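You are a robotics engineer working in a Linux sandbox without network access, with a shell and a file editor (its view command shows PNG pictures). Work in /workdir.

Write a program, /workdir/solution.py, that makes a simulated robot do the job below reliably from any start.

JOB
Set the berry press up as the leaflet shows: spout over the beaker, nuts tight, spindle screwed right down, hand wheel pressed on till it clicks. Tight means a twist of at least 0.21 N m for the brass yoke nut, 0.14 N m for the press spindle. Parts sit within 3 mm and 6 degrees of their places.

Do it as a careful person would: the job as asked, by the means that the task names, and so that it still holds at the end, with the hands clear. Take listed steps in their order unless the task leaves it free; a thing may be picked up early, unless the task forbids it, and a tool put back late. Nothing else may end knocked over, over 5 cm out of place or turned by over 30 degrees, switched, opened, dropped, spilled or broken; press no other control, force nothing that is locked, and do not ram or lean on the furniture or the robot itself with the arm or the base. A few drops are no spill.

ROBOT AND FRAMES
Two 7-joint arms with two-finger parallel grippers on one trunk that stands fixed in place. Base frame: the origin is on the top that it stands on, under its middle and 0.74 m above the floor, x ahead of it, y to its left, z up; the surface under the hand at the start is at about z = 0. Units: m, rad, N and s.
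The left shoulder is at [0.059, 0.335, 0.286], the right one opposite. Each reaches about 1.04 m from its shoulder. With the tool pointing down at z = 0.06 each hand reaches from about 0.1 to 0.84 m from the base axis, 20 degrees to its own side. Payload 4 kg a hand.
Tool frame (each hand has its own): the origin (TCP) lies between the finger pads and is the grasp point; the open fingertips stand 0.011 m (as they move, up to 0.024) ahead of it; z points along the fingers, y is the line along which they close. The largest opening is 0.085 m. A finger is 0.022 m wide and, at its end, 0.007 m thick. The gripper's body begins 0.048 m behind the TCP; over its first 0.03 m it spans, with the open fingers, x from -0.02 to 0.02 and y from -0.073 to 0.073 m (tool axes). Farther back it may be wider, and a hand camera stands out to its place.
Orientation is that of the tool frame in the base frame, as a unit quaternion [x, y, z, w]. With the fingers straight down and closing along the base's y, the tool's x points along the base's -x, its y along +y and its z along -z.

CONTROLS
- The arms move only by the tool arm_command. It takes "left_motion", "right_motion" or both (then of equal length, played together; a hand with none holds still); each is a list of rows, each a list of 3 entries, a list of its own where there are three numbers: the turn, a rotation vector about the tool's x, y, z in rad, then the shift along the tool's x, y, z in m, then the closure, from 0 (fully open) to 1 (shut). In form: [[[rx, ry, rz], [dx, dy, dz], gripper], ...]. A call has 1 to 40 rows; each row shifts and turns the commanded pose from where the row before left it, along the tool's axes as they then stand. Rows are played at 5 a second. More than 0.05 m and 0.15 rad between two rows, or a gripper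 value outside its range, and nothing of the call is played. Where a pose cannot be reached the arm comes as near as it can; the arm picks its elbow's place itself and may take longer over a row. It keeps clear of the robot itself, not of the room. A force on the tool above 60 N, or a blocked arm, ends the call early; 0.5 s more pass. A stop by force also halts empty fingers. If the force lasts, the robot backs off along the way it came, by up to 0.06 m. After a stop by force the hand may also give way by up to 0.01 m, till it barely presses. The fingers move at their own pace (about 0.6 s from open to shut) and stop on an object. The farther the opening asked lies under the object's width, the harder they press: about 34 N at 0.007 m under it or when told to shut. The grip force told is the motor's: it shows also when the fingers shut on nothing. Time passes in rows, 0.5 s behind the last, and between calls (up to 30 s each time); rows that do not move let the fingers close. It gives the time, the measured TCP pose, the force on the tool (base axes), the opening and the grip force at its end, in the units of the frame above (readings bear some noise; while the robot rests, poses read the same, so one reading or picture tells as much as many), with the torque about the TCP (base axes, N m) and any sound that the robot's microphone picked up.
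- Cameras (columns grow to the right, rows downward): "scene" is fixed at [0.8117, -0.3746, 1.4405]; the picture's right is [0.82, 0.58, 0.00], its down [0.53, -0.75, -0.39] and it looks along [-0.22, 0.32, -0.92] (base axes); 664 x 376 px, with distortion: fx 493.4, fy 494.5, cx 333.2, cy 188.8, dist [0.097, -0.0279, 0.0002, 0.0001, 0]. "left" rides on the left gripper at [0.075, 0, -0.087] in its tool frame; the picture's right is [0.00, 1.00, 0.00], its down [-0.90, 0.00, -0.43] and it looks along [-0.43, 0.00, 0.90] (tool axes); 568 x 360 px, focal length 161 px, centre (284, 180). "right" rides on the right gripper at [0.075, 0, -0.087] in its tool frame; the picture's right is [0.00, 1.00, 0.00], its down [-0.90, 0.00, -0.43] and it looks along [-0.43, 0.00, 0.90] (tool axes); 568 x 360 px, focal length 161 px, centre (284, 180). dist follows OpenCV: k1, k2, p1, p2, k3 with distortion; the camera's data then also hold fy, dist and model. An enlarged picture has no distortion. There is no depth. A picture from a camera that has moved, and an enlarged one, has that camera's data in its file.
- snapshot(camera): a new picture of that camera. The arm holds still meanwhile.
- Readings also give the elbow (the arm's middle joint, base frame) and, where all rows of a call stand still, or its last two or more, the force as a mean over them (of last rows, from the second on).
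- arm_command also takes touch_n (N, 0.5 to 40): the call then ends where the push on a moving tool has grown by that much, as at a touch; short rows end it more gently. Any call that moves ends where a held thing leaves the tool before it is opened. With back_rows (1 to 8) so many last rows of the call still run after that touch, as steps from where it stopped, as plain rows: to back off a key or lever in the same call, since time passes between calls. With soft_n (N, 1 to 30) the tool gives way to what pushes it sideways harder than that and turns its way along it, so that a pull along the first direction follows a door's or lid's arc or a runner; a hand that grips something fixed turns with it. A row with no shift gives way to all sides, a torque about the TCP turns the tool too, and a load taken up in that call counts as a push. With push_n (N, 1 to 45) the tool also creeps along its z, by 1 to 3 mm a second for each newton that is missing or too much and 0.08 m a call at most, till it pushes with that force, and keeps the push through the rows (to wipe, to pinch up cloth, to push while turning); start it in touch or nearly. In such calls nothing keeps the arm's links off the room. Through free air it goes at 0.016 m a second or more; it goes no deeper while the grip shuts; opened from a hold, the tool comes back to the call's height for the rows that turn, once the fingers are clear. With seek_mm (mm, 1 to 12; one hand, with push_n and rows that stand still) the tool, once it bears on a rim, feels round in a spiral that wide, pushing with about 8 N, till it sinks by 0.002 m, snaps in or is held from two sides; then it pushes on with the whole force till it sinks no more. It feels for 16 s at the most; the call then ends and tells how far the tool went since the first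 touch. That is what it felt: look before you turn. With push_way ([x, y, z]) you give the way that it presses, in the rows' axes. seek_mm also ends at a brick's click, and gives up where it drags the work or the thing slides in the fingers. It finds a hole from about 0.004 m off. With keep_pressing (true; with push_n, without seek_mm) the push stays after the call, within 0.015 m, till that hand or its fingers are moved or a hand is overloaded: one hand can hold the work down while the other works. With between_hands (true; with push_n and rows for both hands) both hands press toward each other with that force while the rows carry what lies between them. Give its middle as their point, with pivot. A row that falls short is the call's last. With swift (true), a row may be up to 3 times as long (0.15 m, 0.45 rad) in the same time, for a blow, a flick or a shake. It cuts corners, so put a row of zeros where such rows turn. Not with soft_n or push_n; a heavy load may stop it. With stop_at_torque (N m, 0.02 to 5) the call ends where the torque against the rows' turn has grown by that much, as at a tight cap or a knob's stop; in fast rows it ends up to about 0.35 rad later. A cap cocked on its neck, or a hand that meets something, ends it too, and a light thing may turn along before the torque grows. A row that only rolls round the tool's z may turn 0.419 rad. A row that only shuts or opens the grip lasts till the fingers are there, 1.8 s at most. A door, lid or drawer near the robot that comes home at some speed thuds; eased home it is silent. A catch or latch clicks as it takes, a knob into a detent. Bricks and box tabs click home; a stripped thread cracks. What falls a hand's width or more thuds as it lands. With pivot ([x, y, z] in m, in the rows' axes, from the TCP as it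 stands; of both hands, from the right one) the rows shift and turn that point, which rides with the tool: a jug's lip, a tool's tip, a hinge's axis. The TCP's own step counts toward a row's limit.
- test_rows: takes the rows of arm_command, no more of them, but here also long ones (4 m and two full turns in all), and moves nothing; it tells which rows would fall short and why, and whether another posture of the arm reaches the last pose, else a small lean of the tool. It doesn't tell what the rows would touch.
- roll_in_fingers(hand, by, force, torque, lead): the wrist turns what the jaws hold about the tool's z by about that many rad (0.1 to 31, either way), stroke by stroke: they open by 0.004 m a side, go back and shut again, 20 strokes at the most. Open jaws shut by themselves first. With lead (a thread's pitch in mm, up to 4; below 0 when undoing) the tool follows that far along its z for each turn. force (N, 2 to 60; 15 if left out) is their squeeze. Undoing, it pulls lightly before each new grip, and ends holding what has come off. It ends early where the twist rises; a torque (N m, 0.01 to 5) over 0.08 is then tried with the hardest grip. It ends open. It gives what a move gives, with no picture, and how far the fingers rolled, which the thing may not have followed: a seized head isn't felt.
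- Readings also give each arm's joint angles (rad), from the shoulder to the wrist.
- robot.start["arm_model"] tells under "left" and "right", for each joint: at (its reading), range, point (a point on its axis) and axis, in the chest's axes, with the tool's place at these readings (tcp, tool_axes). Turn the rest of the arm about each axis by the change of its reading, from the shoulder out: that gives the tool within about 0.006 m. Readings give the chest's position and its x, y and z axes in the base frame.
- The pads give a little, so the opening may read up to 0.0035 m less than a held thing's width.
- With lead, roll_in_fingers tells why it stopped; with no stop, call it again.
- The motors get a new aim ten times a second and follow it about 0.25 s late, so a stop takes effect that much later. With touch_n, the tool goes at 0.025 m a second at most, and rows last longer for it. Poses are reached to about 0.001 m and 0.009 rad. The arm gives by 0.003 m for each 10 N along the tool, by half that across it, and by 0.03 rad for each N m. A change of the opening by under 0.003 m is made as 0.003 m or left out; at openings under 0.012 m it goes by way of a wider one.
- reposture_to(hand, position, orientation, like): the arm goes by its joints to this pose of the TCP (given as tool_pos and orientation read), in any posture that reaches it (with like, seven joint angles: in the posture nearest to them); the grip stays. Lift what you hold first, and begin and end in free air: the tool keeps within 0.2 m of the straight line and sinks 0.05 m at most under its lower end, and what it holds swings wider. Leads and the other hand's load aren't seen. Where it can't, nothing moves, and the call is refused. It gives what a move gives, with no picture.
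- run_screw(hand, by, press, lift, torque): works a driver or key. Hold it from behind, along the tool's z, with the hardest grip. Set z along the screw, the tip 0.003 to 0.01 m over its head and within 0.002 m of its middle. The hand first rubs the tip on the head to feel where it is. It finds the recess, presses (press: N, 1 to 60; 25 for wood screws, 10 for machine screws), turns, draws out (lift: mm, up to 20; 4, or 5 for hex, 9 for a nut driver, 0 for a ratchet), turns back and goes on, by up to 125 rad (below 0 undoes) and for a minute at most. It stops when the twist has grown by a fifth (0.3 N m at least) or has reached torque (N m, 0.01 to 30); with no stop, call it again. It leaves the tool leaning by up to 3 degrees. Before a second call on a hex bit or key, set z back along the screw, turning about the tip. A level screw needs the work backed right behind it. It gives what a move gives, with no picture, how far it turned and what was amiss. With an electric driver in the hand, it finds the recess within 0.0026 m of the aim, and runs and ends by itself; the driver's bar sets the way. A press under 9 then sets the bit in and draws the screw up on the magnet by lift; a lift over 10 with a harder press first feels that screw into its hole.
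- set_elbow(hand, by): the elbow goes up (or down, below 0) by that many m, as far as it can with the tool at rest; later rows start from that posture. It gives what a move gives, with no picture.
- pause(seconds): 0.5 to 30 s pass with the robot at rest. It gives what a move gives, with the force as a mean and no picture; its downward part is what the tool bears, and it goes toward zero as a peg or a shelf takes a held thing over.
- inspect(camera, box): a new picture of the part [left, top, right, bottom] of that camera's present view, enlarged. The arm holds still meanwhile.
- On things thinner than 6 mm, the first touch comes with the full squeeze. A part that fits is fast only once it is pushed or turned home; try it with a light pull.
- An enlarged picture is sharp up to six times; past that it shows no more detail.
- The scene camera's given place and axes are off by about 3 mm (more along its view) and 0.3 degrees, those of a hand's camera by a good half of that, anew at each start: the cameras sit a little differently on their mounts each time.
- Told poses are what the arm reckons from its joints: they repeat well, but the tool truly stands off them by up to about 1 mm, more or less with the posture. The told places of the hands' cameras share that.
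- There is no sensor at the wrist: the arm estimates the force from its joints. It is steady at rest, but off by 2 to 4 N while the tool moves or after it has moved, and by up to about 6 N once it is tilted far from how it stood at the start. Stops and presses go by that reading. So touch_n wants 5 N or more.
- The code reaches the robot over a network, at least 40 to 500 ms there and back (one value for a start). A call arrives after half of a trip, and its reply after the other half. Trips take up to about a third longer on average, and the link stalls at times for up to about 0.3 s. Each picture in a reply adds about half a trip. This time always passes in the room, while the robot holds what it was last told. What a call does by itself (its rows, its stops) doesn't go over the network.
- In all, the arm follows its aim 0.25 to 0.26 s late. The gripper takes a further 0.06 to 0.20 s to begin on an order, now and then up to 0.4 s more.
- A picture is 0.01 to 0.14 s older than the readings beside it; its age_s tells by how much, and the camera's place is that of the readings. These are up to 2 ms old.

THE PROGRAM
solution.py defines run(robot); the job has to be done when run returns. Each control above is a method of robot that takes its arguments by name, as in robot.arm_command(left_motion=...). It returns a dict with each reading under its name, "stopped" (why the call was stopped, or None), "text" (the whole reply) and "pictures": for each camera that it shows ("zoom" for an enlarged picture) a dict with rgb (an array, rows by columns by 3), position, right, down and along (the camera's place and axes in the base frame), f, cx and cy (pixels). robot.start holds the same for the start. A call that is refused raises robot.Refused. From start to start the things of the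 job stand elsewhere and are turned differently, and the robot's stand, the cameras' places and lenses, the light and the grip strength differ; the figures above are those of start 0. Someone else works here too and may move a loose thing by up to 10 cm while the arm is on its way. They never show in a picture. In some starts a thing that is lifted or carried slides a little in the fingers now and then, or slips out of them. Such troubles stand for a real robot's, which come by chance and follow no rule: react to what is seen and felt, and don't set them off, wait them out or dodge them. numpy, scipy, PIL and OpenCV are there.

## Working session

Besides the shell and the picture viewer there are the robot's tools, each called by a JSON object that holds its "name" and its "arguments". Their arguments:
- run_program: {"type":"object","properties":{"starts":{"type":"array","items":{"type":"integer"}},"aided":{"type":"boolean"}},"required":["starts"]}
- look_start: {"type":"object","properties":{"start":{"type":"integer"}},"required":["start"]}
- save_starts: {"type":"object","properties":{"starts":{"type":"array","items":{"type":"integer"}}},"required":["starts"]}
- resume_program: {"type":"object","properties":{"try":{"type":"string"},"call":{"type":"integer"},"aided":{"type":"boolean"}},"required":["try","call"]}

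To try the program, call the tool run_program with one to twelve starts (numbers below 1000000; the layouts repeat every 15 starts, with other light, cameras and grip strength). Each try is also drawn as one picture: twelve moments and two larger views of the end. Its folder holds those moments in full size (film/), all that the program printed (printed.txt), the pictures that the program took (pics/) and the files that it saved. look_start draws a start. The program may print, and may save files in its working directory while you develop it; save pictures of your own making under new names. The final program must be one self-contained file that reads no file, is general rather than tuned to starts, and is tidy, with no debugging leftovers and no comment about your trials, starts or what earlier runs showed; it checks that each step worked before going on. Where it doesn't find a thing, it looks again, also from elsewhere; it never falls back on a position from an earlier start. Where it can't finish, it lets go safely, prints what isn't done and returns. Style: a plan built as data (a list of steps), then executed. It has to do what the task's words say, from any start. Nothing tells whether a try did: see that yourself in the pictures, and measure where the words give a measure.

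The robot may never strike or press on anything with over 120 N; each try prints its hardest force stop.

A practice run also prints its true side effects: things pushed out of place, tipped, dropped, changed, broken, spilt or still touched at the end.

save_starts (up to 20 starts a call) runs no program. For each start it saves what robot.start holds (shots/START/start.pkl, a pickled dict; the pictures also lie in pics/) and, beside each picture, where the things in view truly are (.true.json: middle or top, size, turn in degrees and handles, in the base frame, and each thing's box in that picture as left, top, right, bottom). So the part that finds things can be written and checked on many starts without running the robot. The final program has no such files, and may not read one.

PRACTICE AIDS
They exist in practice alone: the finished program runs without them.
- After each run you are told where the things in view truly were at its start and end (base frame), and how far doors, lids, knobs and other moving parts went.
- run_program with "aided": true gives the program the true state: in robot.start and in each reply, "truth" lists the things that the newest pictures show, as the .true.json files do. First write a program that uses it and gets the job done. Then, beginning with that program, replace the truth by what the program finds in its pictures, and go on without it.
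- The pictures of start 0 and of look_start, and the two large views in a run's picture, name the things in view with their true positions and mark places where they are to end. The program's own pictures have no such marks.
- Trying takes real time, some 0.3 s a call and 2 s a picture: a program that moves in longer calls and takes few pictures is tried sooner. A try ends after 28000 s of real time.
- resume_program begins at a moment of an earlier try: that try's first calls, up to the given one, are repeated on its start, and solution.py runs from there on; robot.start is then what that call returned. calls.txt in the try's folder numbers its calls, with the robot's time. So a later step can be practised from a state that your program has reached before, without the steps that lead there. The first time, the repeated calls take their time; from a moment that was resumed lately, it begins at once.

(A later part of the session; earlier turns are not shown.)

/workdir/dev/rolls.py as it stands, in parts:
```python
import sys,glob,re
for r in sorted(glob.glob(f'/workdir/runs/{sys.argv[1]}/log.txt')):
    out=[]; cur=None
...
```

{"name": "run_program", "arguments": {"starts": [30,31,32,33,34,35,36,37,39,41,42,43], "aided": true}}

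```text
start 30: the program ran to its end; ended at 340 s after 186 calls; force stops 0; side effects: none; picture: runs/039_start30/film.png
truly, at the start (base frame, m): berry press frame middle [0.516, -0.018, 0.116], turned -1.0 degrees; juice beaker middle [0.255, -0.109, 0.028], turned -170.0 degrees; juice pan middle [0.214, 0.044, 0.016], turned -167.0 degrees; currant basket middle [0.486, -0.195, 0.038], turned 44.0 degrees; press plate middle [0.645, -0.179, 0.014], turned -62.0 degrees; pressure block middle [0.535, 0.131, 0.015], turned -34.0 degrees; press yoke middle [0.2, 0.251, 0.011], turned 5.0 degrees; brass yoke nut middle [0.361, -0.004, 0.009], turned -129.0 degrees; brass yoke nut middle [0.437, 0.119, 0.009], turned -179.0 degrees; press spindle middle [0.72, 0.145, 0.011], turned -117.0 degrees; black hand wheel middle [0.929, 0.08, 0.014], turned -128.0 degrees; press leaflet middle [0.548, 0.319, 0.133], turned 0.0 degrees
truly, at the end (base frame, m): berry press frame middle [0.516, -0.018, 0.116], turned -1.0 degrees; juice beaker middle [0.311, -0.232, 0.028], turned 57.0 degrees; juice pan middle [0.214, 0.044, 0.016], turned -167.0 degrees; currant basket middle [0.486, -0.195, 0.038], turned 44.0 degrees; press plate middle [0.645, -0.179, 0.014], turned -62.0 degrees; pressure block middle [0.535, 0.131, 0.015], turned -34.0 degrees; press yoke middle [0.2, 0.251, 0.011], turned 5.0 degrees; brass yoke nut middle [0.361, -0.004, 0.009], turned -129.0 degrees; brass yoke nut middle [0.437, 0.119, 0.009], turned -179.0 degrees; press spindle middle [0.72, 0.145, 0.011], turned -117.0 degrees; black hand wheel middle [0.929, 0.08, 0.014], turned -128.0 degrees; press leaflet middle [0.548, 0.319, 0.133], turned 0.0 degrees
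0   the beaker slipped out of the fingers
0   no hand can bring the beaker to its place
0   no hand can bring the beaker to its place
0   no hand can look at the beaker
0   no hand can bring the beaker to its place
0 stopped: 5 attempts failed

start 31: the program ran to its end; ended at 333 s after 186 calls; force stops 0; side effects: none; picture: runs/039_start31/film.png
truly, at the start (base frame, m): berry press frame middle [0.486, 0.031, 0.116], turned -177.0 degrees; juice beaker middle [0.567, -0.13, 0.028], turned 42.0 degrees; juice pan middle [0.18, -0.139, 0.016], turned -36.0 degrees; currant basket middle [0.517, -0.233, 0.038], turned 87.0 degrees; press plate middle [0.681, -0.274, 0.014], turned 3.0 degrees; pressure block middle [0.741, -0.153, 0.015], turned -91.0 degrees; press yoke middle [0.161, 0.125, 0.011], turned -8.0 degrees; brass yoke nut middle [0.372, -0.122, 0.009], turned -55.0 degrees; brass yoke nut middle [0.334, 0.037, 0.009], turned -179.0 degrees; press spindle middle [0.728, 0.094, 0.015], turned 176.0 degrees; black hand wheel middle [0.918, 0.1, 0.014], turned -165.0 degrees; press leaflet middle [0.51, 0.308, 0.133], turned 0.0 degrees; spindle holder middle [0.728, 0.041, 0.02], turned 25.0 degrees
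truly, at the end (base frame, m): berry press frame middle [0.486, 0.031, 0.116], turned -177.0 degrees; juice beaker middle [0.65, -0.07, 0.025], turned -100.0 degrees; juice pan middle [0.18, -0.139, 0.016], turned -36.0 degrees; currant basket middle [0.517, -0.233, 0.038], turned 87.0 degrees; press plate middle [0.681, -0.274, 0.014], turned 3.0 degrees; pressure block middle [0.741, -0.153, 0.015], turned -91.0 degrees; press yoke middle [0.161, 0.125, 0.011], turned -8.0 degrees; brass yoke nut middle [0.372, -0.122, 0.009], turned -55.0 degrees; brass yoke nut middle [0.334, 0.037, 0.009], turned -179.0 degrees; press spindle middle [0.728, 0.094, 0.015], turned 176.0 degrees; black hand wheel middle [0.918, 0.1, 0.014], turned -165.0 degrees; press leaflet middle [0.51, 0.308, 0.133], turned 0.0 degrees
0   the beaker slipped out of the fingers
0   no hand can bring the beaker to its place
0   no hand can bring the beaker to its place
0   no hand can bring the beaker to its place
0   no hand can bring the beaker to its place
0 stopped: 5 attempts failed

start 32: the program ran to its end; ended at 730 s after 441 calls; force stops 0; side effects: berry pan was dropped, not set down; berry basket was dropped, not set down; berry beaker was dropped, not set down; picture: runs/039_start32/film.png
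truly, at the start (base frame, m): berry press frame middle [0.464, 0.054, 0.116], turned -174.0 degrees; juice beaker middle [0.714, 0.082, 0.028], turned -34.0 degrees; juice pan middle [0.859, -0.075, 0.016], turned -172.0 degrees; currant basket middle [0.384, 0.222, 0.038], turned 111.0 degrees; press plate middle [0.068, 0.106, 0.014], turned -86.0 degrees; pressure block middle [0.175, 0.025, 0.015], turned -43.0 degrees; press yoke middle [0.58, -0.116, 0.011], turned 2.0 degrees; brass yoke nut middle [0.634, 0.106, 0.009], turned 5.0 degrees; brass yoke nut middle [0.667, 0.008, 0.009], turned 60.0 degrees; press spindle middle [0.261, -0.006, 0.011], turned 150.0 degrees; black hand wheel middle [0.162, -0.189, 0.014], turned 83.0 degrees; press leaflet middle [0.498, -0.3, 0.133], turned -179.0 degrees; spindle holder middle [0.32, -0.1, 0.02], turned 180.0 degrees
truly, at the end (base frame, m): berry press frame middle [0.464, 0.054, 0.116], turned -174.0 degrees; juice beaker middle [0.458, 0.107, 0.042], turned 19.0 degrees; juice pan middle [0.466, 0.033, 0.094], turned -174.0 degrees; currant basket middle [0.466, 0.02, 0.127], turned 51.0 degrees; press plate middle [0.199, -0.012, 0.03], turned -102.0 degrees; pressure block middle [0.175, 0.025, 0.015], turned -44.0 degrees; press yoke middle [0.58, -0.116, 0.011], turned 2.0 degrees; brass yoke nut middle [0.634, 0.106, 0.009], turned 5.0 degrees; brass yoke nut middle [0.668, 0.024, 0.009], turned 72.0 degrees; press spindle middle [0.261, -0.006, 0.011], turned 150.0 degrees; black hand wheel middle [0.162, -0.189, 0.014], turned 83.0 degrees; press leaflet middle [0.498, -0.3, 0.133], turned -179.0 degrees; spindle holder middle [0.32, -0.1, 0.02], turned 180.0 degrees
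0   the beaker slipped out of the fingers
1   the juice pan slipped out of the fingers
1   the juice pan does not seem to sit in its place
2   the basket slipped out of the fingers
3   the press plate slipped out of the fingers
3   no hand can bring the press plate to its place
3   no hand can bring the press plate to its place
3   no hand can bring the press plate to its place
3   no hand can look at the press plate
3 stopped: 5 attempts failed

start 33: the program ran to its end; ended at 662 s after 437 calls; force stops 0; side effects: none; picture: runs/039_start33/film.png
truly, at the start (base frame, m): berry press frame middle [0.59, 0.015, 0.116], turned 180.0 degrees; juice beaker middle [0.817, 0.038, 0.028], turned -162.0 degrees; juice pan middle [0.938, -0.008, 0.016], turned -11.0 degrees; currant basket middle [0.373, 0.063, 0.038], turned -84.0 degrees; press plate middle [0.501, 0.185, 0.014], turned 106.0 degrees; pressure block middle [0.28, 0.121, 0.015], turned 76.0 degrees; press yoke middle [0.597, -0.157, 0.011], turned -160.0 degrees; brass yoke nut middle [0.722, 0.092, 0.009], turned 6.0 degrees; brass yoke nut middle [0.761, -0.136, 0.009], turned 107.0 degrees; press spindle middle [0.385, -0.159, 0.011], turned 94.0 degrees; black hand wheel middle [0.266, -0.188, 0.014], turned 91.0 degrees; spindle holder middle [0.42, -0.1, 0.02], turned 180.0 degrees; press leaflet middle [0.59, -0.321, 0.133], turned 179.0 degrees
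truly, at the end (base frame, m): berry press frame middle [0.59, 0.015, 0.116], turned -180.0 degrees; juice beaker middle [0.589, 0.067, 0.042], turned 153.0 degrees; juice pan middle [0.59, -0.007, 0.094], turned -180.0 degrees; currant basket middle [0.59, -0.021, 0.127], turned -128.0 degrees; press plate middle [0.59, -0.02, 0.153], turned 76.0 degrees; pressure block middle [0.59, -0.02, 0.166], turned 32.0 degrees; press yoke middle [0.581, -0.149, 0.015], turned -163.0 degrees; brass yoke nut middle [0.722, 0.092, 0.009], turned 6.0 degrees; brass yoke nut middle [0.761, -0.136, 0.009], turned 107.0 degrees; press spindle middle [0.385, -0.159, 0.011], turned 94.0 degrees; black hand wheel middle [0.266, -0.188, 0.014], turned 91.0 degrees; press leaflet middle [0.59, -0.321, 0.133], turned 179.0 degrees; spindle holder middle [0.42, -0.1, 0.02], turned 180.0 degrees
4   the pressure block slipped out of the fingers
5   the yoke slipped out of the fingers
5   the yoke is not where it was seen
5   the yoke is not where it was seen
5   the yoke is not where it was seen
5   the yoke is not where it was seen
5 stopped: 5 attempts failed

start 34: the program ran to its end; ended at 1049 s after 599 calls; force stops 0; side effects: none; picture: runs/039_start34/film.png
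truly, at the start (base frame, m): berry press frame middle [0.427, -0.058, 0.116], turned -101.0 degrees; juice beaker middle [0.205, -0.002, 0.028], turned -65.0 degrees; juice pan middle [0.354, 0.276, 0.016], turned -102.0 degrees; currant basket middle [0.189, -0.197, 0.038], turned -137.0 degrees; press plate middle [0.212, -0.347, 0.014], turned -143.0 degrees; pressure block middle [0.393, -0.366, 0.015], turned -90.0 degrees; press yoke middle [0.603, 0.257, 0.011], turned 117.0 degrees; brass yoke nut middle [0.289, 0.041, 0.009], turned 95.0 degrees; brass yoke nut middle [0.443, 0.122, 0.009], turned -39.0 degrees; press spindle middle [0.488, -0.263, 0.015], turned -44.0 degrees; black hand wheel middle [0.534, -0.4, 0.014], turned -83.0 degrees; spindle holder middle [0.45, -0.23, 0.02], turned -90.0 degrees; press leaflet middle [0.669, -0.093, 0.133], turned -88.0 degrees
truly, at the end (base frame, m): berry press frame middle [0.427, -0.058, 0.116], turned -101.0 degrees; juice beaker middle [0.375, -0.048, 0.042], turned -16.0 degrees; juice pan middle [0.447, -0.062, 0.094], turned -101.0 degrees; currant basket middle [0.462, -0.065, 0.127], turned -148.0 degrees; press plate middle [0.462, -0.064, 0.153], turned -132.0 degrees; pressure block middle [0.462, -0.065, 0.166], turned -56.0 degrees; press yoke middle [0.461, -0.064, 0.211], turned 79.0 degrees; brass yoke nut middle [0.329, -0.096, 0.015], turned 165.0 degrees; brass yoke nut middle [0.447, -0.141, 0.232], turned -80.0 degrees; press spindle middle [0.488, -0.263, 0.015], turned -44.0 degrees; black hand wheel middle [0.534, -0.4, 0.014], turned -83.0 degrees
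1   the juice pan slipped out of the fingers
3   the press plate slipped out of the fingers
3   the press plate slipped out of the fingers
5   the yoke slipped out of the fingers
6   the nut slipped out of the fingers
7   the nut is not where it was seen
7   the nut is not where it was seen
7   the nut is not where it was seen
7   the nut is not where it was seen
7   the nut is not where it was seen
7 stopped: 5 attempts failed

start 35: the program ran to its end; ended at 675 s after 335 calls; force stops 0; side effects: none; picture: runs/039_start35/film.png
truly, at the start (base frame, m): berry press frame middle [0.49, -0.044, 0.116], turned -3.0 degrees; juice beaker middle [0.387, -0.198, 0.028], turned 132.0 degrees; juice pan middle [0.217, 0.038, 0.016], turned 175.0 degrees; currant basket middle [0.718, -0.102, 0.038], turned -85.0 degrees; press plate middle [0.749, -0.224, 0.014], turned -144.0 degrees; pressure block middle [0.556, 0.12, 0.015], turned 71.0 degrees; press yoke middle [0.275, 0.151, 0.011], turned -3.0 degrees; brass yoke nut middle [0.342, 0.002, 0.009], turned 111.0 degrees; brass yoke nut middle [0.411, 0.121, 0.009], turned 71.0 degrees; press spindle middle [0.716, -0.011, 0.01], turned -95.0 degrees; black hand wheel middle [0.796, 0.124, 0.014], turned -162.0 degrees; press leaflet middle [0.44, 0.311, 0.133], turned 2.0 degrees
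truly, at the end (base frame, m): berry press frame middle [0.49, -0.044, 0.116], turned -3.0 degrees; juice beaker middle [0.487, -0.097, 0.042], turned 114.0 degrees; juice pan middle [0.491, -0.022, 0.094], turned -3.0 degrees; currant basket middle [0.491, -0.009, 0.127], turned -132.0 degrees; press plate middle [0.492, -0.009, 0.153], turned -132.0 degrees; pressure block middle [0.429, 0.152, 0.019], turned -111.0 degrees; press yoke middle [0.275, 0.151, 0.011], turned -3.0 degrees; brass yoke nut middle [0.342, 0.002, 0.009], turned 111.0 degrees; brass yoke nut middle [0.411, 0.121, 0.009], turned 71.0 degrees; press spindle middle [0.716, -0.011, 0.01], turned -95.0 degrees; black hand wheel middle [0.796, 0.124, 0.014], turned -162.0 degrees; press leaflet middle [0.44, 0.311, 0.133], turned 2.0 degrees
4   the pressure block slipped out of the fingers
4   the pressure block is not where it was seen
4   the pressure block is not where it was seen
4   the pressure block is not where it was seen
4   the pressure block is not where it was seen
4 stopped: 5 attempts failed

start 36: the program ran to its end; ended at 1168 s after 680 calls; force stops 0; side effects: berry pan was dropped, not set down; berry beaker was dropped, not set down; berry yoke was dropped, not set down; berry basket was dropped, not set down; berry nut was dropped, not set down; picture: runs/039_start36/film.png
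truly, at the start (base frame, m): berry press frame middle [0.499, 0.01, 0.116], turned -171.0 degrees; juice beaker middle [0.459, -0.217, 0.028], turned -113.0 degrees; juice pan middle [0.21, -0.119, 0.016], turned -96.0 degrees; currant basket middle [0.717, -0.016, 0.038], turned -66.0 degrees; press plate middle [0.615, -0.161, 0.014], turned -25.0 degrees; pressure block middle [0.836, -0.107, 0.015], turned -35.0 degrees; press yoke middle [0.229, 0.196, 0.011], turned -70.0 degrees; brass yoke nut middle [0.344, 0.016, 0.009], turned -152.0 degrees; brass yoke nut middle [0.344, -0.056, 0.009], turned -149.0 degrees; press spindle middle [0.744, 0.174, 0.011], turned -75.0 degrees; black hand wheel middle [0.879, 0.068, 0.014], turned -59.0 degrees; press leaflet middle [0.524, 0.316, 0.133], turned 0.0 degrees; spindle holder middle [0.68, 0.1, 0.02], turned 0.0 degrees
truly, at the end (base frame, m): berry press frame middle [0.499, 0.01, 0.116], turned -171.0 degrees; juice beaker middle [0.492, 0.062, 0.042], turned -90.0 degrees; juice pan middle [0.502, -0.012, 0.094], turned -171.0 degrees; currant basket middle [0.505, -0.025, 0.127], turned -28.0 degrees; press plate middle [0.504, -0.024, 0.153], turned -2.0 degrees; pressure block middle [0.505, -0.024, 0.166], turned 39.0 degrees; press yoke middle [0.505, -0.024, 0.211], turned -171.0 degrees; brass yoke nut middle [0.427, -0.036, 0.232], turned 171.0 degrees; brass yoke nut middle [0.582, -0.013, 0.232], turned -67.0 degrees; press spindle middle [0.744, 0.174, 0.011], turned -75.0 degrees; black hand wheel middle [0.879, 0.068, 0.014], turned -59.0 degrees; press leaflet middle [0.524, 0.316, 0.133], turned 0.0 degrees
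0   the beaker slipped out of the fingers
1   the juice pan slipped out of the fingers
1   the juice pan slipped out of the fingers
1   the juice pan is not where it was seen
1   the juice pan does not seem to sit in its place
2   the basket slipped out of the fingers
5   the yoke slipped out of the fingers
5   the yoke slipped out of the fingers
7   the nut slipped out of the fingers

start 37: the program ran to its end; ended at 614 s after 379 calls; force stops 0; side effects: none; picture: runs/039_start37/film.png
truly, at the start (base frame, m): berry press frame middle [0.515, -0.11, 0.116], turned 95.0 degrees; juice beaker middle [0.287, -0.109, 0.028], turned 149.0 degrees; juice pan middle [0.137, -0.042, 0.016], turned 166.0 degrees; currant basket middle [0.477, 0.099, 0.038], turned 46.0 degrees; press plate middle [0.75, -0.2, 0.014], turned -157.0 degrees; pressure block middle [0.82, -0.097, 0.015], turned -67.0 degrees; press yoke middle [0.308, 0.152, 0.011], turned 0.0 degrees; brass yoke nut middle [0.362, 0.098, 0.009], turned -81.0 degrees; brass yoke nut middle [0.255, 0.019, 0.009], turned 165.0 degrees; press spindle middle [0.725, 0.061, 0.017], turned 169.0 degrees; black hand wheel middle [0.909, 0.06, 0.014], turned 93.0 degrees; press leaflet middle [0.543, 0.3, 0.133], turned 3.0 degrees
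truly, at the end (base frame, m): berry press frame middle [0.515, -0.11, 0.116], turned 95.0 degrees; juice beaker middle [0.569, -0.105, 0.042], turned 110.0 degrees; juice pan middle [0.493, -0.112, 0.094], turned 95.0 degrees; currant basket middle [0.481, -0.113, 0.127], turned 6.0 degrees; press plate middle [0.48, -0.112, 0.153], turned -149.0 degrees; pressure block middle [0.666, -0.095, 0.019], turned -87.0 degrees; press yoke middle [0.308, 0.152, 0.011], turned 0.0 degrees; brass yoke nut middle [0.362, 0.098, 0.009], turned -81.0 degrees; brass yoke nut middle [0.255, 0.019, 0.009], turned 165.0 degrees; press spindle middle [0.725, 0.061, 0.017], turned 169.0 degrees; black hand wheel middle [0.909, 0.06, 0.014], turned 93.0 degrees; press leaflet middle [0.543, 0.3, 0.133], turned 3.0 degrees
0   the beaker slipped out of the fingers
4   the pressure block slipped out of the fingers
4   the pressure block is not where it was seen
4   no hand can bring the pressure block to its place
4   the pressure block is not where it was seen
4   the pressure block is not where it was seen
4 stopped: 5 attempts failed

start 39: the program ran to its end; ended at 415 s after 259 calls; force stops 0; side effects: none; picture: runs/039_start39/film.png
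truly, at the start (base frame, m): berry press frame middle [0.342, -0.076, 0.116], turned -92.0 degrees; juice beaker middle [0.185, 0.008, 0.028], turned 154.0 degrees; juice pan middle [0.271, 0.279, 0.016], turned -21.0 degrees; currant basket middle [0.15, -0.107, 0.038], turned -94.0 degrees; press plate middle [0.316, -0.253, 0.014], turned 83.0 degrees; pressure block middle [0.47, -0.344, 0.015], turned 136.0 degrees; press yoke middle [0.463, 0.255, 0.011], turned -100.0 degrees; brass yoke nut middle [0.321, 0.141, 0.009], turned 103.0 degrees; brass yoke nut middle [0.382, 0.098, 0.009], turned -164.0 degrees; press spindle middle [0.503, -0.183, 0.015], turned 75.0 degrees; black hand wheel middle [0.616, -0.369, 0.014], turned -44.0 degrees; spindle holder middle [0.45, -0.23, 0.02], turned -90.0 degrees; press leaflet middle [0.664, -0.07, 0.133], turned -89.0 degrees
truly, at the end (base frame, m): berry press frame middle [0.342, -0.076, 0.116], turned -92.0 degrees; juice beaker middle [0.289, -0.074, 0.042], turned 92.0 degrees; juice pan middle [0.364, -0.077, 0.094], turned -92.0 degrees; currant basket middle [0.377, -0.078, 0.127], turned -96.0 degrees; press plate middle [0.372, -0.295, 0.017], turned 22.0 degrees; pressure block middle [0.47, -0.344, 0.015], turned 136.0 degrees; press yoke middle [0.463, 0.255, 0.011], turned -100.0 degrees; brass yoke nut middle [0.321, 0.141, 0.009], turned 103.0 degrees; brass yoke nut middle [0.382, 0.098, 0.009], turned -164.0 degrees; press spindle middle [0.503, -0.183, 0.015], turned 75.0 degrees; black hand wheel middle [0.616, -0.369, 0.014], turned -44.0 degrees
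3   the press plate slipped out of the fingers
3   the press plate is not where it was seen
3   the press plate is not where it was seen
3   the press plate is not where it was seen
3   the press plate is not where it was seen
3 stopped: 5 attempts failed

start 41: the program ran to its end; ended at 488 s after 253 calls; force stops 0; side effects: none; picture: runs/039_start41/film.png
truly, at the start (base frame, m): berry press frame middle [0.587, 0.118, 0.116], turned -90.0 degrees; juice beaker middle [0.776, 0.212, 0.028], turned 15.0 degrees; juice pan middle [0.854, 0.01, 0.016], turned -73.0 degrees; currant basket middle [0.326, 0.092, 0.038], turned -174.0 degrees; press plate middle [0.163, 0.169, 0.014], turned 144.0 degrees; pressure block middle [0.155, -0.003, 0.015], turned 170.0 degrees; press yoke middle [0.665, -0.13, 0.011], turned -3.0 degrees; brass yoke nut middle [0.728, 0.087, 0.009], turned 65.0 degrees; brass yoke nut middle [0.646, -0.038, 0.009], turned 124.0 degrees; press spindle middle [0.461, 0.005, 0.011], turned -6.0 degrees; black hand wheel middle [0.193, -0.105, 0.014], turned -20.0 degrees; press leaflet middle [0.506, -0.321, 0.133], turned 180.0 degrees; spindle holder middle [0.37, -0.1, 0.02], turned 180.0 degrees
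truly, at the end (base frame, m): berry press frame middle [0.587, 0.118, 0.116], turned -90.0 degrees; juice beaker middle [0.535, 0.118, 0.042], turned 15.0 degrees; juice pan middle [0.845, 0.102, 0.016], turned -70.0 degrees; currant basket middle [0.326, 0.092, 0.038], turned -174.0 degrees; press plate middle [0.163, 0.169, 0.014], turned 144.0 degrees; pressure block middle [0.155, -0.003, 0.015], turned 170.0 degrees; press yoke middle [0.665, -0.13, 0.011], turned -3.0 degrees; brass yoke nut middle [0.728, 0.087, 0.009], turned 65.0 degrees; brass yoke nut middle [0.646, -0.038, 0.009], turned 124.0 degrees; press spindle middle [0.461, 0.005, 0.011], turned -6.0 degrees; black hand wheel middle [0.193, -0.105, 0.014], turned -20.0 degrees; press leaflet middle [0.506, -0.321, 0.133], turned 180.0 degrees; spindle holder middle [0.37, -0.1, 0.02], turned 180.0 degrees
1   the juice pan is not where it was seen
1   the juice pan is not where it was seen
1   the juice pan is not where it was seen
1   the juice pan is not where it was seen
1   the juice pan is not where it was seen
1 stopped: 5 attempts failed

start 42: the program ran to its end; ended at 396 s after 236 calls; force stops 0; side effects: none; picture: runs/039_start42/film.png
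truly, at the start (base frame, m): berry press frame middle [0.352, -0.144, 0.116], turned -39.0 degrees; juice beaker middle [0.167, -0.268, 0.028], turned 127.0 degrees; juice pan middle [0.105, 0.126, 0.016], turned -50.0 degrees; currant basket middle [0.503, -0.321, 0.038], turned -67.0 degrees; press plate middle [0.621, -0.483, 0.014], turned -53.0 degrees; pressure block middle [0.348, -0.378, 0.015], turned -94.0 degrees; press yoke middle [0.355, 0.261, 0.011], turned 77.0 degrees; brass yoke nut middle [0.18, -0.16, 0.009], turned -137.0 degrees; brass yoke nut middle [0.448, -0.016, 0.009], turned 117.0 degrees; press spindle middle [0.628, -0.181, 0.011], turned 169.0 degrees; black hand wheel middle [0.71, -0.346, 0.014], turned -125.0 degrees; press leaflet middle [0.612, 0.036, 0.133], turned -46.0 degrees; spindle holder middle [0.552, -0.198, 0.02], turned -45.0 degrees
truly, at the end (base frame, m): berry press frame middle [0.352, -0.144, 0.116], turned -39.0 degrees; juice beaker middle [0.319, -0.184, 0.042], turned 44.0 degrees; juice pan middle [0.366, -0.127, 0.094], turned -39.0 degrees; currant basket middle [0.373, -0.299, 0.042], turned 25.0 degrees; press plate middle [0.621, -0.483, 0.014], turned -53.0 degrees; pressure block middle [0.348, -0.378, 0.015], turned -94.0 degrees; press yoke middle [0.355, 0.261, 0.011], turned 77.0 degrees; brass yoke nut middle [0.18, -0.16, 0.009], turned -137.0 degrees; brass yoke nut middle [0.448, -0.016, 0.009], turned 117.0 degrees; press spindle middle [0.628, -0.181, 0.011], turned 169.0 degrees; black hand wheel middle [0.71, -0.346, 0.014], turned -125.0 degrees; press leaflet middle [0.612, 0.036, 0.133], turned -46.0 degrees
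2   the basket slipped out of the fingers
2   the basket is not where it was seen
2   the basket is not where it was seen
2   the basket is not where it was seen
2   the basket is not where it was seen
2 stopped: 5 attempts failed

start 43: the program ran to its end; ended at 322 s after 182 calls; force stops 0; side effects: none; picture: runs/039_start43/film.png
truly, at the start (base frame, m): berry press frame middle [0.492, 0.064, 0.116], turned 98.0 degrees; juice beaker middle [0.427, -0.214, 0.028], turned 61.0 degrees; juice pan middle [0.183, -0.104, 0.016], turned 172.0 degrees; currant basket middle [0.707, 0.0, 0.038], turned 178.0 degrees; press plate middle [0.672, -0.213, 0.014], turned 161.0 degrees; pressure block middle [0.842, 0.131, 0.015], turned 121.0 degrees; press yoke middle [0.184, 0.237, 0.011], turned -96.0 degrees; brass yoke nut middle [0.354, -0.012, 0.009], turned 176.0 degrees; brass yoke nut middle [0.354, 0.096, 0.009], turned 158.0 degrees; press spindle middle [0.731, 0.095, 0.015], turned -50.0 degrees; black hand wheel middle [0.846, -0.009, 0.014], turned 172.0 degrees; press leaflet middle [0.486, 0.316, 0.133], turned 1.0 degrees; spindle holder middle [0.68, 0.1, 0.02], turned 0.0 degrees
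truly, at the end (base frame, m): berry press frame middle [0.492, 0.064, 0.116], turned 98.0 degrees; juice beaker middle [0.367, 0.051, 0.025], turned 76.0 degrees; juice pan middle [0.183, -0.104, 0.016], turned 172.0 degrees; currant basket middle [0.707, 0.0, 0.038], turned 178.0 degrees; press plate middle [0.672, -0.213, 0.014], turned 161.0 degrees; pressure block middle [0.842, 0.131, 0.015], turned 121.0 degrees; press yoke middle [0.184, 0.237, 0.011], turned -96.0 degrees; brass yoke nut middle [0.35, -0.014, 0.009], turned 179.0 degrees; brass yoke nut middle [0.354, 0.096, 0.009], turned 158.0 degrees; press spindle middle [0.731, 0.095, 0.015], turned -50.0 degrees; black hand wheel middle [0.846, -0.009, 0.014], turned 172.0 degrees; press leaflet middle [0.486, 0.316, 0.133], turned 1.0 degrees
0   the beaker slipped out of the fingers
0   no hand can bring the beaker to its place
0   no hand can bring the beaker to its place
0   no hand can look at the beaker
0   no hand can bring the beaker to its place
0 stopped: 5 attempts failed
```

```bash
cd /workdir; grep -H "DROP\|stopped:.*attempts" runs/039_*/log.txt | sed 's#runs/039_start##; s#/log.txt##' | cut -c1-200
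```

```text
30:[ 46   87.6] DROP beaker from [ 0.4  -0.18  0.22] [([0.311, -0.232, 0.028], 180)]
30:[185  309.7] PRINT stopped: 5 attempts failed
31:[ 46   87.8] DROP beaker from [ 0.498 -0.012  0.22 ] [([0.651, -0.095, 0.03], 90)]
31:[185  315.5] PRINT stopped: 5 attempts failed
32:[ 43   87.4] DROP beaker from [0.509 0.104 0.242] [([0.544, 0.104, 0.029], 4)]
32:[124  216.3] DROP juice pan from [ 0.604 -0.107  0.304] [([0.656, -0.017, 0.026], 14)]
32:[243  407.9] DROP basket from [0.39  0.189 0.309] [([0.347, 0.233, 0.038], 0)]
32:[323  538.0] DROP press plate from [0.184 0.043 0.255] [([0.198, -0.012, 0.03], 32)]
32:[440  717.7] PRINT stopped: 5 attempts failed
33:[181  293.7] DROP pressure block from [0.395 0.039 0.225] [([0.369, 0.059, 0.015], 0)]
33:[264  411.4] DROP yoke from [ 0.566 -0.12   0.222] [([0.581, -0.149, 0.015], 90)]
33:[436  660.5] PRINT stopped: 5 attempts failed
34:[ 65  124.4] DROP juice pan from [0.413 0.154 0.165] [([0.369, 0.232, 0.016], 0)]
34:[171  313.8] DROP press plate from [ 0.366 -0.1    0.242] [([0.337, -0.155, 0.014], 0)]
34:[316  554.5] DROP yoke from [0.602 0.256 0.212] [([0.602, 0.257, 0.011], 0)]
34:[386  671.1] DROP nut from [ 0.364 -0.127  0.238] [([0.329, -0.096, 0.015], 90), ([0.443, 0.122, 0.009], 0)]
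34:[598 1047.6] PRINT stopped: 5 attempts failed
35:[161  331.0] DROP pressure block from [0.461 0.049 0.286] [([0.429, 0.153, 0.019], 90)]
35:[331  666.4] PRINT stopped: 5 attempts failed
36:[ 46   91.4] DROP beaker from [ 0.545 -0.105  0.273] [([0.526, -0.133, 0.028], 0)]
36:[176  312.5] DROP juice pan from [0.4  0.   0.28] [([0.337, 0.018, 0.033], 0)]
36:[314  566.8] DROP basket from [ 0.646 -0.035  0.341] [([0.803, -0.16, 0.038], 0)]
36:[502  881.5] DROP yoke from [0.337 0.073 0.22 ] [([0.309, 0.105, 0.011], 0)]
36:[612 1059.3] DROP nut from [ 0.375 -0.127  0.209] [([0.427, -0.036, 0.232], 0), ([0.36, -0.093, 0.009], 0)]
37:[ 46   87.7] DROP beaker from [ 0.414 -0.107  0.191] [([0.352, -0.11, 0.028], 0)]
37:[212  349.7] DROP pressure block from [ 0.604 -0.099  0.249] [([0.666, -0.095, 0.019], 90)]
37:[376  609.4] PRINT stopped: 5 attempts failed
39:[123  209.1] DROP press plate from [ 0.315 -0.253  0.282] [([0.384, -0.304, 0.017], 167)]
39:[256  412.0] PRINT stopped: 5 attempts failed
41:[250  481.9] PRINT stopped: 5 attempts failed
42:[ 95  169.1] DROP basket from [ 0.329 -0.22   0.262] [([0.373, -0.299, 0.042], 90)]
42:[233  391.1] PRINT stopped: 5 attempts failed
43:[ 46   90.0] DROP beaker from [ 0.399 -0.001  0.34 ] [([0.366, 0.048, 0.025], 90)]
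43:[181  304.9] PRINT stopped: 5 attempts failed
```

```bash
cd /workdir && wc -l src/* && cat dev/build.sh && sed -n 1,200p runs/039_start41/log.txt | cut -c1-260
```

```text
   138 src/a_geometry.py
   226 src/b_vision.py
   330 src/c_parts.py
   360 src/d_arm.py
   177 src/e_survey.py
   223 src/f_room.py
   134 src/g_measure.py
   289 src/h_job.py
   197 src/i_plan.py
  2074 total
#!/bin/bash
# build.sh final | build.sh dev [LAST_STEP_EXCL [STATE_FILE]]
cd /workdir; cat src/[a-y]_*.py > /tmp/sol.py
if [ "$1" != final ]; then cat dev/harness.py >> /tmp/sol.py; echo "_LAST=${2:-99}; _RESUME='$3'" >> /tmp/sol.py; fi
cp /tmp/sol.py solution.py; python3 -c "import solution" && wc -l solution.py
[  3   13.5]   tuck right [ 0.1981 -0.34    0.6829] -> [ 0.1649 -0.2831  0.6911] off 0.05 tool 4.0 in 2.6s
[ 31   47.9]   fit1 follow_frame press frame s=0.64 moved [0.1 0.  0. ] 0.0deg err [ 0.2  0.9 -0.3] yaw -0.3 tilt 0.0/0
[ 31   47.9]   fit2 find_parts juice pan s=0.63 moved [ 0.9  1.4 -2.7] 4.3deg err [ 0.1 -1.1 -3.2] yaw 2.3 tilt 0.0/0
[ 31   47.9] survey 3 wall [ 0.5018 -0.443 ] -179.7
[ 31   47.9]      frame [0.6222 0.1188] err [ 0.2  0.9 -0.3] yaw -0.3 tilt 0.0/0
[ 31   47.9]      yoke [ 0.664 -0.129] err [-1.  1. -0.] yaw 0.1 tilt 0.0/0
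[ 31   47.9]      basket [0.325 0.092] err [-1.   0.  -0.5] tilt 0.0/0
[ 31   47.9]      wheel [ 0.192 -0.104] err [-1.   1.  -0.5] tilt 0.0/0
[ 31   47.9]      pan [0.8669 0.0134] err [ 0.1 -1.1 -0.5] yaw 2.3 tilt 0.0/0
[ 31   47.9]      holder [ 0.371 -0.1  ] err [1. 0. 0.] yaw 2.9 tilt 0.0/0
[ 31   47.9]      plate [0.16  0.168] err [-3. -1.  0.] tilt 0.0/0
[ 31   47.9]      block [ 0.153 -0.004] err [-2.  -1.   0.2] tilt 0.0/0
[ 31   47.9]      beaker [0.776 0.209] err [ 0.  -3.  -0.5] tilt 0.0/0
[ 31   47.9]      first nut [0.728 0.088] err [ 0.   1.  -0.5] tilt 0.0/0
[ 31   47.9]      second nut [ 0.644 -0.037] err [-2.   1.  -0.5] tilt 0.0/0
[ 31   47.9]      spindle [ 0.4654 -0.0439] err [ 2.6 -1.1 -0.7] tilt 85.9/84
[ 31   47.9] STEP 0 stand the beaker in its ring (real 132)
[ 31   47.9] take beaker left cost 0.26 grasp [ 0.7738  0.2096  0.0509 -0.     -0.1745 -0.2618] goal [ 0.532   0.1198  0.0659 -0.     -0.1745 -0.2662]
[ 34   70.1]   fit4 locate beaker s=0.98 moved [-0.4  2.7 -0.6] 0.0deg err [-0.4 -0.3 -1.1] tilt 0.0/0
[ 36   72.4]   fit5 locate beaker s=0.99 moved [ 0.1  0.1 -0.1] 0.0deg err [-0.4 -0.2 -1.2] tilt 0.0/0
[ 42   84.5]   held 0.0483 F [ 0.2 -2.5 -1.4]
[ 45   91.4]   fit6 peek press frame s=0.78 moved [-0.7 -0.  -0.9] 0.2deg err [-0.4  0.8 -1.2] yaw -0.1 tilt 0.0/0
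[ 46   91.4]   fit7 load beaker ok=True 0.86 open 0.0483 off [-3.  -0.2  4.6] [ 0.4 -0.4  0.1] err [-0.5  0.8 -0.7] tilt 0.5/1
[ 49   94.2]   fit8 load beaker ok=True 0.80 open 0.0483 off [-2.9 -0.1  4.7] [ 0.4 -0.1  0.1] err [-0.9  0.8 -0.3] tilt 0.2/1
[ 54   99.3]   said arm_command l stopped in row 13 (left hand): TOUCH F [-1.0, 1.4, 0.5] z 0.0711
[ 54  102.5]   sank hit=True z 0.0151
[ 54  102.5]   let go at z 0.0151 F [-1.   1.4  0.5]
[ 57  106.4]   fit9 check_seat beaker s=1.00 moved [ 0.6 -0.8 -0.3] 0.0deg err [-0.8  0.1  0.2] tilt 0.0/0
[ 57  106.4] PRINT done: stand the beaker in its ring
[ 57  106.4] STEP 1 set the pan on the frame, spout over the beaker (real 226)
[ 59  110.3] take juice pan left cost 1.26 grasp [ 0.8688  0.0684  0.0398 -0.     -0.5236 -0.1869] goal [ 0.5379  0.4105  0.0398 -0.     -0.5236  0.2618]
[ 63  118.2]   fit10 locate juice pan s=0.00 moved [-0.3  0.8 -0. ] 0.0deg err [-0.2 -0.3 -0.5] yaw 2.3 tilt 0.0/0
[ 63  118.2] PRINT   the juice pan is not where it was seen
[ 63  118.2]   at locate < take < choose_way < do < carry_out l [ 0.825  0.077  0.118 -0.001 -0.527 -0.183] q [ 0.35  1.03 -0.01  0.92  0.15  0.67 -0.26]
[ 78  148.8]   tuck left [-0.059   0.3522  0.6888] -> [-0.0001  0.4061  0.6948] off 0.03 tool 4.1 in 2.9s
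[101  173.0]   fit11 follow_frame press frame s=0.61 moved [ 0.1 -0.   0. ] 0.1deg err [-0.5  0.9 -0.3] yaw 0.1 tilt 0.0/0
[101  173.0]   fit12 find_parts juice pan s=0.71 moved [ 0.8 -1.2 -1.7] 4.2deg err [ 0.1 -0.6 -2.2] yaw 2.2 tilt 0.0/0
[101  173.0] survey 13 wall [ 0.5018 -0.441 ] -179.7
[101  173.0]      frame [0.6216 0.1188] err [-0.4  0.8 -0.3] yaw -0.1 tilt 0.0/0
[101  173.0]      yoke [ 0.664 -0.131] err [-1. -1. -0.] yaw 0.1 tilt 0.0/0
[101  173.0]      basket [0.324 0.092] err [-2.   0.  -0.5] tilt 0.0/0
[101  173.0]      wheel [ 0.195 -0.104] err [ 2.   1.  -0.5] tilt 0.0/0
[101  173.0]      pan [0.8668 0.0138] err [ 0.1 -0.6 -0.5] yaw 2.2 tilt 0.0/0
[101  173.0]      holder [ 0.371 -0.1  ] err [1. 0. 0.] yaw 2.9 tilt 0.0/0
[101  173.0]      plate [0.163 0.168] err [ 0. -1.  0.] tilt 0.0/0
[101  173.0]      block [ 0.153 -0.004] err [-2.  -1.   0.2] tilt 0.0/0
[101  173.0]      beaker [0.5342 0.1181] err [-0.8  0.1  0.5] tilt 0.0/0
[101  173.0]      first nut [0.728 0.087] err [ 0.   0.  -0.5] tilt 0.0/0
[101  173.0]      second nut [ 0.644 -0.037] err [-2.   1.  -0.5] tilt 0.0/0
[101  173.0]      spindle [ 0.4654 -0.0436] err [ 2.5 -1.  -1.7] tilt 83.7/84
[109  207.4]   fit14 examine juice pan s=0.65 moved [-0.2  0.5 -0.3] 0.3deg err [-0.2 -0.1 -0.8] yaw 1.9 tilt 0.0/0
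[109  207.4]   fit15 locate juice pan s=0.00 moved [ 0. -0. -0.] 0.0deg err [-0.2 -0.1 -0.8] yaw 1.9 tilt 0.0/0
[109  207.4] PRINT   the juice pan is not where it was seen
[109  207.4]   at locate < examine < choose_way < do < carry_out
[145  256.9]   fit16 follow_frame press frame s=0.68 moved [0.1 0.  0. ] 0.1deg err [-0.1  1.  -0.2] yaw 0.0 tilt 0.0/0
[145  256.9]   fit17 find_parts juice pan s=0.65 moved [ 0.9  1.6 -1.9] 4.3deg err [ 0.1 -0.9 -2.4] yaw 2.3 tilt 0.0/0
[145  256.9] survey 18 wall [ 0.5018 -0.441 ] -179.7
[145  256.9]      frame [0.6216 0.1188] err [-0.4  0.8 -0.3] yaw -0.1 tilt 0.0/0
[145  256.9]      yoke [ 0.664 -0.131] err [-1. -1. -0.] yaw 0.1 tilt 0.0/0
[145  256.9]      basket [0.327 0.092] err [ 1.   0.  -0.5] tilt 0.0/0
[145  256.9]      wheel [ 0.195 -0.104] err [ 2.   1.  -0.5] tilt 0.0/0
[145  256.9]      pan [0.8669 0.0136] err [ 0.1 -0.9 -0.5] yaw 2.3 tilt 0.0/0
[145  256.9]      holder [ 0.371 -0.1  ] err [1. 0. 0.] yaw 0.0 tilt 0.0/0
[145  256.9]      plate [0.163 0.168] err [ 0. -1.  0.] tilt 0.0/0
[145  256.9]      block [ 0.153 -0.004] err [-2.  -1.   0.2] tilt 0.0/0
[145  256.9]      beaker [0.5342 0.1181] err [-0.8  0.1  0.5] tilt 0.0/0
[145  256.9]      first nut [0.728 0.087] err [ 0.   0.  -0.5] tilt 0.0/0
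[145  256.9]      second nut [ 0.644 -0.037] err [-2.   1.  -0.5] tilt 0.0/0
[145  256.9]      spindle [ 0.4652 -0.0432] err [ 1.3 -0.6 -2.5] tilt 83.5/84
[153  289.9]   fit19 examine juice pan s=0.61 moved [-0.2  0.4 -1.1] 2.3deg err [-0.3  0.  -1.6] yaw -0.0 tilt 0.0/0
[153  289.9]   fit20 locate juice pan s=0.60 moved [ 0. -0. -0.] 0.0deg err [-0.3  0.  -1.6] yaw -0.0 tilt 0.0/0
[153  289.9] take juice pan left cost 1.26 grasp [ 0.8709  0.069   0.0387 -0.     -0.5236 -0.2272] goal [ 0.5379  0.4105  0.0398 -0.     -0.5236  0.2618]
[156  298.3]   fit21 locate juice pan s=0.00 moved [-0.1  0.3  1.2] 0.0deg err [-0.4  0.4 -0.4] yaw -0.0 tilt 0.0/0
[156  298.3] PRINT   the juice pan is not where it was seen
[156  298.3]   at locate < take < choose_way < do < carry_out l [ 0.826  0.078  0.117 -0.001 -0.521 -0.23 ] q [ 0.21  1.06 -0.34  0.91  0.52  0.72 -0.38]
[171  329.2]   tuck left [-0.049   0.279   0.6889] -> [-0.0002  0.364   0.7009] off 0.04 tool 6.9 in 3.6s
[194  353.7]   fit22 follow_frame press frame s=0.59 moved [-0.2  0.1  0. ] 0.1deg err [-1.3  0.6 -0.3] yaw 0.0 tilt 0.0/0
[194  353.7]   fit23 find_parts juice pan s=0.68 moved [ 1.   1.6 -1.8] 4.1deg err [ 0.2 -0.8 -2.3] yaw 2.1 tilt 0.0/0
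[194  353.7] survey 24 wall [ 0.5018 -0.441 ] -179.7
[194  353.7]      frame [0.6216 0.1188] err [-0.4  0.8 -0.3] yaw -0.1 tilt 0.0/0
[194  353.7]      yoke [ 0.664 -0.131] err [-1. -1. -0.] yaw 0.1 tilt 0.0/0
[194  353.7]      basket [0.324 0.092] err [-2.   0.  -0.5] tilt 0.0/0
[194  353.7]      wheel [ 0.195 -0.105] err [ 2.   0.  -0.5] tilt 0.0/0
[194  353.7]      pan [0.867  0.0136] err [ 0.2 -0.8 -0.5] yaw 2.1 tilt 0.0/0
[194  353.7]      holder [ 0.371 -0.1  ] err [1. 0. 0.] yaw 2.9 tilt 0.0/0
[194  353.7]      plate [0.163 0.168] err [ 0. -1.  0.] tilt 0.0/0
[194  353.7]      block [ 0.153 -0.004] err [-2.  -1.   0.2] tilt 0.0/0
[194  353.7]      beaker [0.5342 0.1181] err [-0.8  0.1  0.5] tilt 0.0/0
[194  353.7]      first nut [0.728 0.087] err [ 0.   0.  -0.5] tilt 0.0/0
[194  353.7]      second nut [ 0.644 -0.037] err [-2.   1.  -0.5] tilt 0.0/0
[194  353.7]      spindle [ 0.4595 -0.0427] err [-2.5 -0.  -0.4] tilt 83.1/84
[203  393.1]   fit25 examine juice pan s=0.62 moved [-0.4 -0.1 -0.1] 2.4deg err [-0.4 -0.4 -0.6] yaw -0.3 tilt 0.0/0
[203  393.1]   fit26 locate juice pan s=0.61 moved [ 0.   0.  -0.1] 0.0deg err [-0.3 -0.3 -0.7] yaw -0.3 tilt 0.0/0
[203  393.1] take juice pan right cost 1.29 grasp [ 0.8212  0.0449  0.0396 -0.     -0.5236  0.8154] goal [ 0.3852  0.3361  0.0398 -0.     -0.5236  1.309 ]
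[207  401.3]   fit27 locate juice pan s=0.89 moved [-0.1 -0.   0.5] 0.2deg err [-0.5 -0.4 -0.2] yaw -0.1 tilt 0.0/0
[209  403.9]   fit28 locate juice pan s=0.08 moved [ 2.7 -4.2  0.2] 0.0deg err [ 11.2 -96.6   0. ] yaw -3.1 tilt 0.0/0
[209  403.9] PRINT   the juice pan is not where it was seen
[209  403.9]   at locate < take < choose_way < do < carry_out r [ 0.81   0.032  0.07  -0.001 -0.529  0.823] q [ 0.32  1.2  -0.15  0.7  -0.13  0.77  0.55]
[247  462.1]   fit29 follow_frame press frame s=0.61 moved [ 0.1 -0.   0. ] 0.1deg err [-0.3  1.1 -0.3] yaw -0.3 tilt 0.0/0
[247  462.1]   fit30 find_parts juice pan s=0.57 moved [ 2.4  1.9 -2.1] 6.2deg err [-0.2 -1.  -2.6] yaw 1.2 tilt 0.0/0
[247  462.1] survey 31 wall [ 0.5018 -0.443 ] -179.7
[247  462.1]      frame [0.6216 0.1188] err [-0.4  0.8 -0.3] yaw -0.1 tilt 0.0/0
[247  462.1]      yoke [ 0.664 -0.131] err [-1. -1. -0.] yaw 0.1 tilt 0.0/0
[247  462.1]      basket [0.324 0.092] err [-2.   0.  -0.5] tilt 0.0/0
[247  462.1]      wheel [ 0.195 -0.104] err [ 2.   1.  -0.5] tilt 0.0/0
[247  462.1]      pan [0.8574 0.1059] err [-0.2 -1.  -0.5] yaw 1.2 tilt 0.0/0
[247  462.1]      holder [ 0.371 -0.1  ] err [1. 0. 0.] yaw 2.9 tilt 0.0/0
[247  462.1]      plate [0.163 0.168] err [ 0. -1.  0.] tilt 0.0/0
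[247  462.1]      block [ 0.156 -0.001] err [1.  2.  0.2] tilt 0.0/0
[247  462.1]      beaker [0.5342 0.1181] err [-0.8  0.1  0.5] tilt 0.0/0
[247  462.1]      first nut [0.728 0.088] err [ 0.   1.  -0.5] tilt 0.0/0
[247  462.1]      second nut [ 0.644 -0.037] err [-2.   1.  -0.5] tilt 0.0/0
[247  462.1]      spindle [ 0.4597 -0.0434] err [-1.7 -0.8 -0.9] tilt 83.1/84
[247  462.1] take juice pan left cost 1.18 grasp [ 0.8602  0.1606  0.0399 -0.     -0.3491 -0.1543] goal [ 0.4804  0.4112  0.0399 -0.     -0.3491  0.2618]
[250  481.9]   fit32 locate juice pan s=0.00 moved [-0.3  0.9  0.1] 0.0deg err [-0.5 -0.  -0.4] yaw 1.2 tilt 0.0/0
[250  481.9] PRINT   the juice pan is not where it was seen
[250  481.9]   at locate < take < choose_way < do < carry_out l [ 0.828  0.165  0.124  0.005 -0.346 -0.157] q [ 0.23  1.09  0.05  0.69 -0.02  1.02 -0.05]
[250  481.9] PRINT stopped: 5 attempts failed
[250  481.9]   at carry_out < carry_out < run l [ 0.828  0.165  0.124  0.005 -0.346 -0.157] q [ 0.23  1.09  0.05  0.69 -0.02  1.02 -0.05]
[252  487.6] PRINT NOT done: set the pan on the frame, spout over the beaker
[252  487.6] PRINT NOT done: set the basket in the pan
[252  487.6] PRINT NOT done: lay the plate in the basket
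[252  487.6] PRINT NOT done: set the block on the plate
[252  487.6] PRINT NOT done: set the yoke on the posts
[252  487.6] PRINT NOT done: start the first nut
[252  487.6] PRINT NOT done: start the second nut
[252  487.6] END (real 811)
[252  487.6] FINAL bea 1.0/-1 pan 237.0/-78/20d bas 297.1/-88 pla 461.8/-139 blo 482.4/-151 yok 251.7/-200 nut 116.0/-216 nut 81.6/-216 spi 196.7/-220 t84 whe 483.5/-262
```

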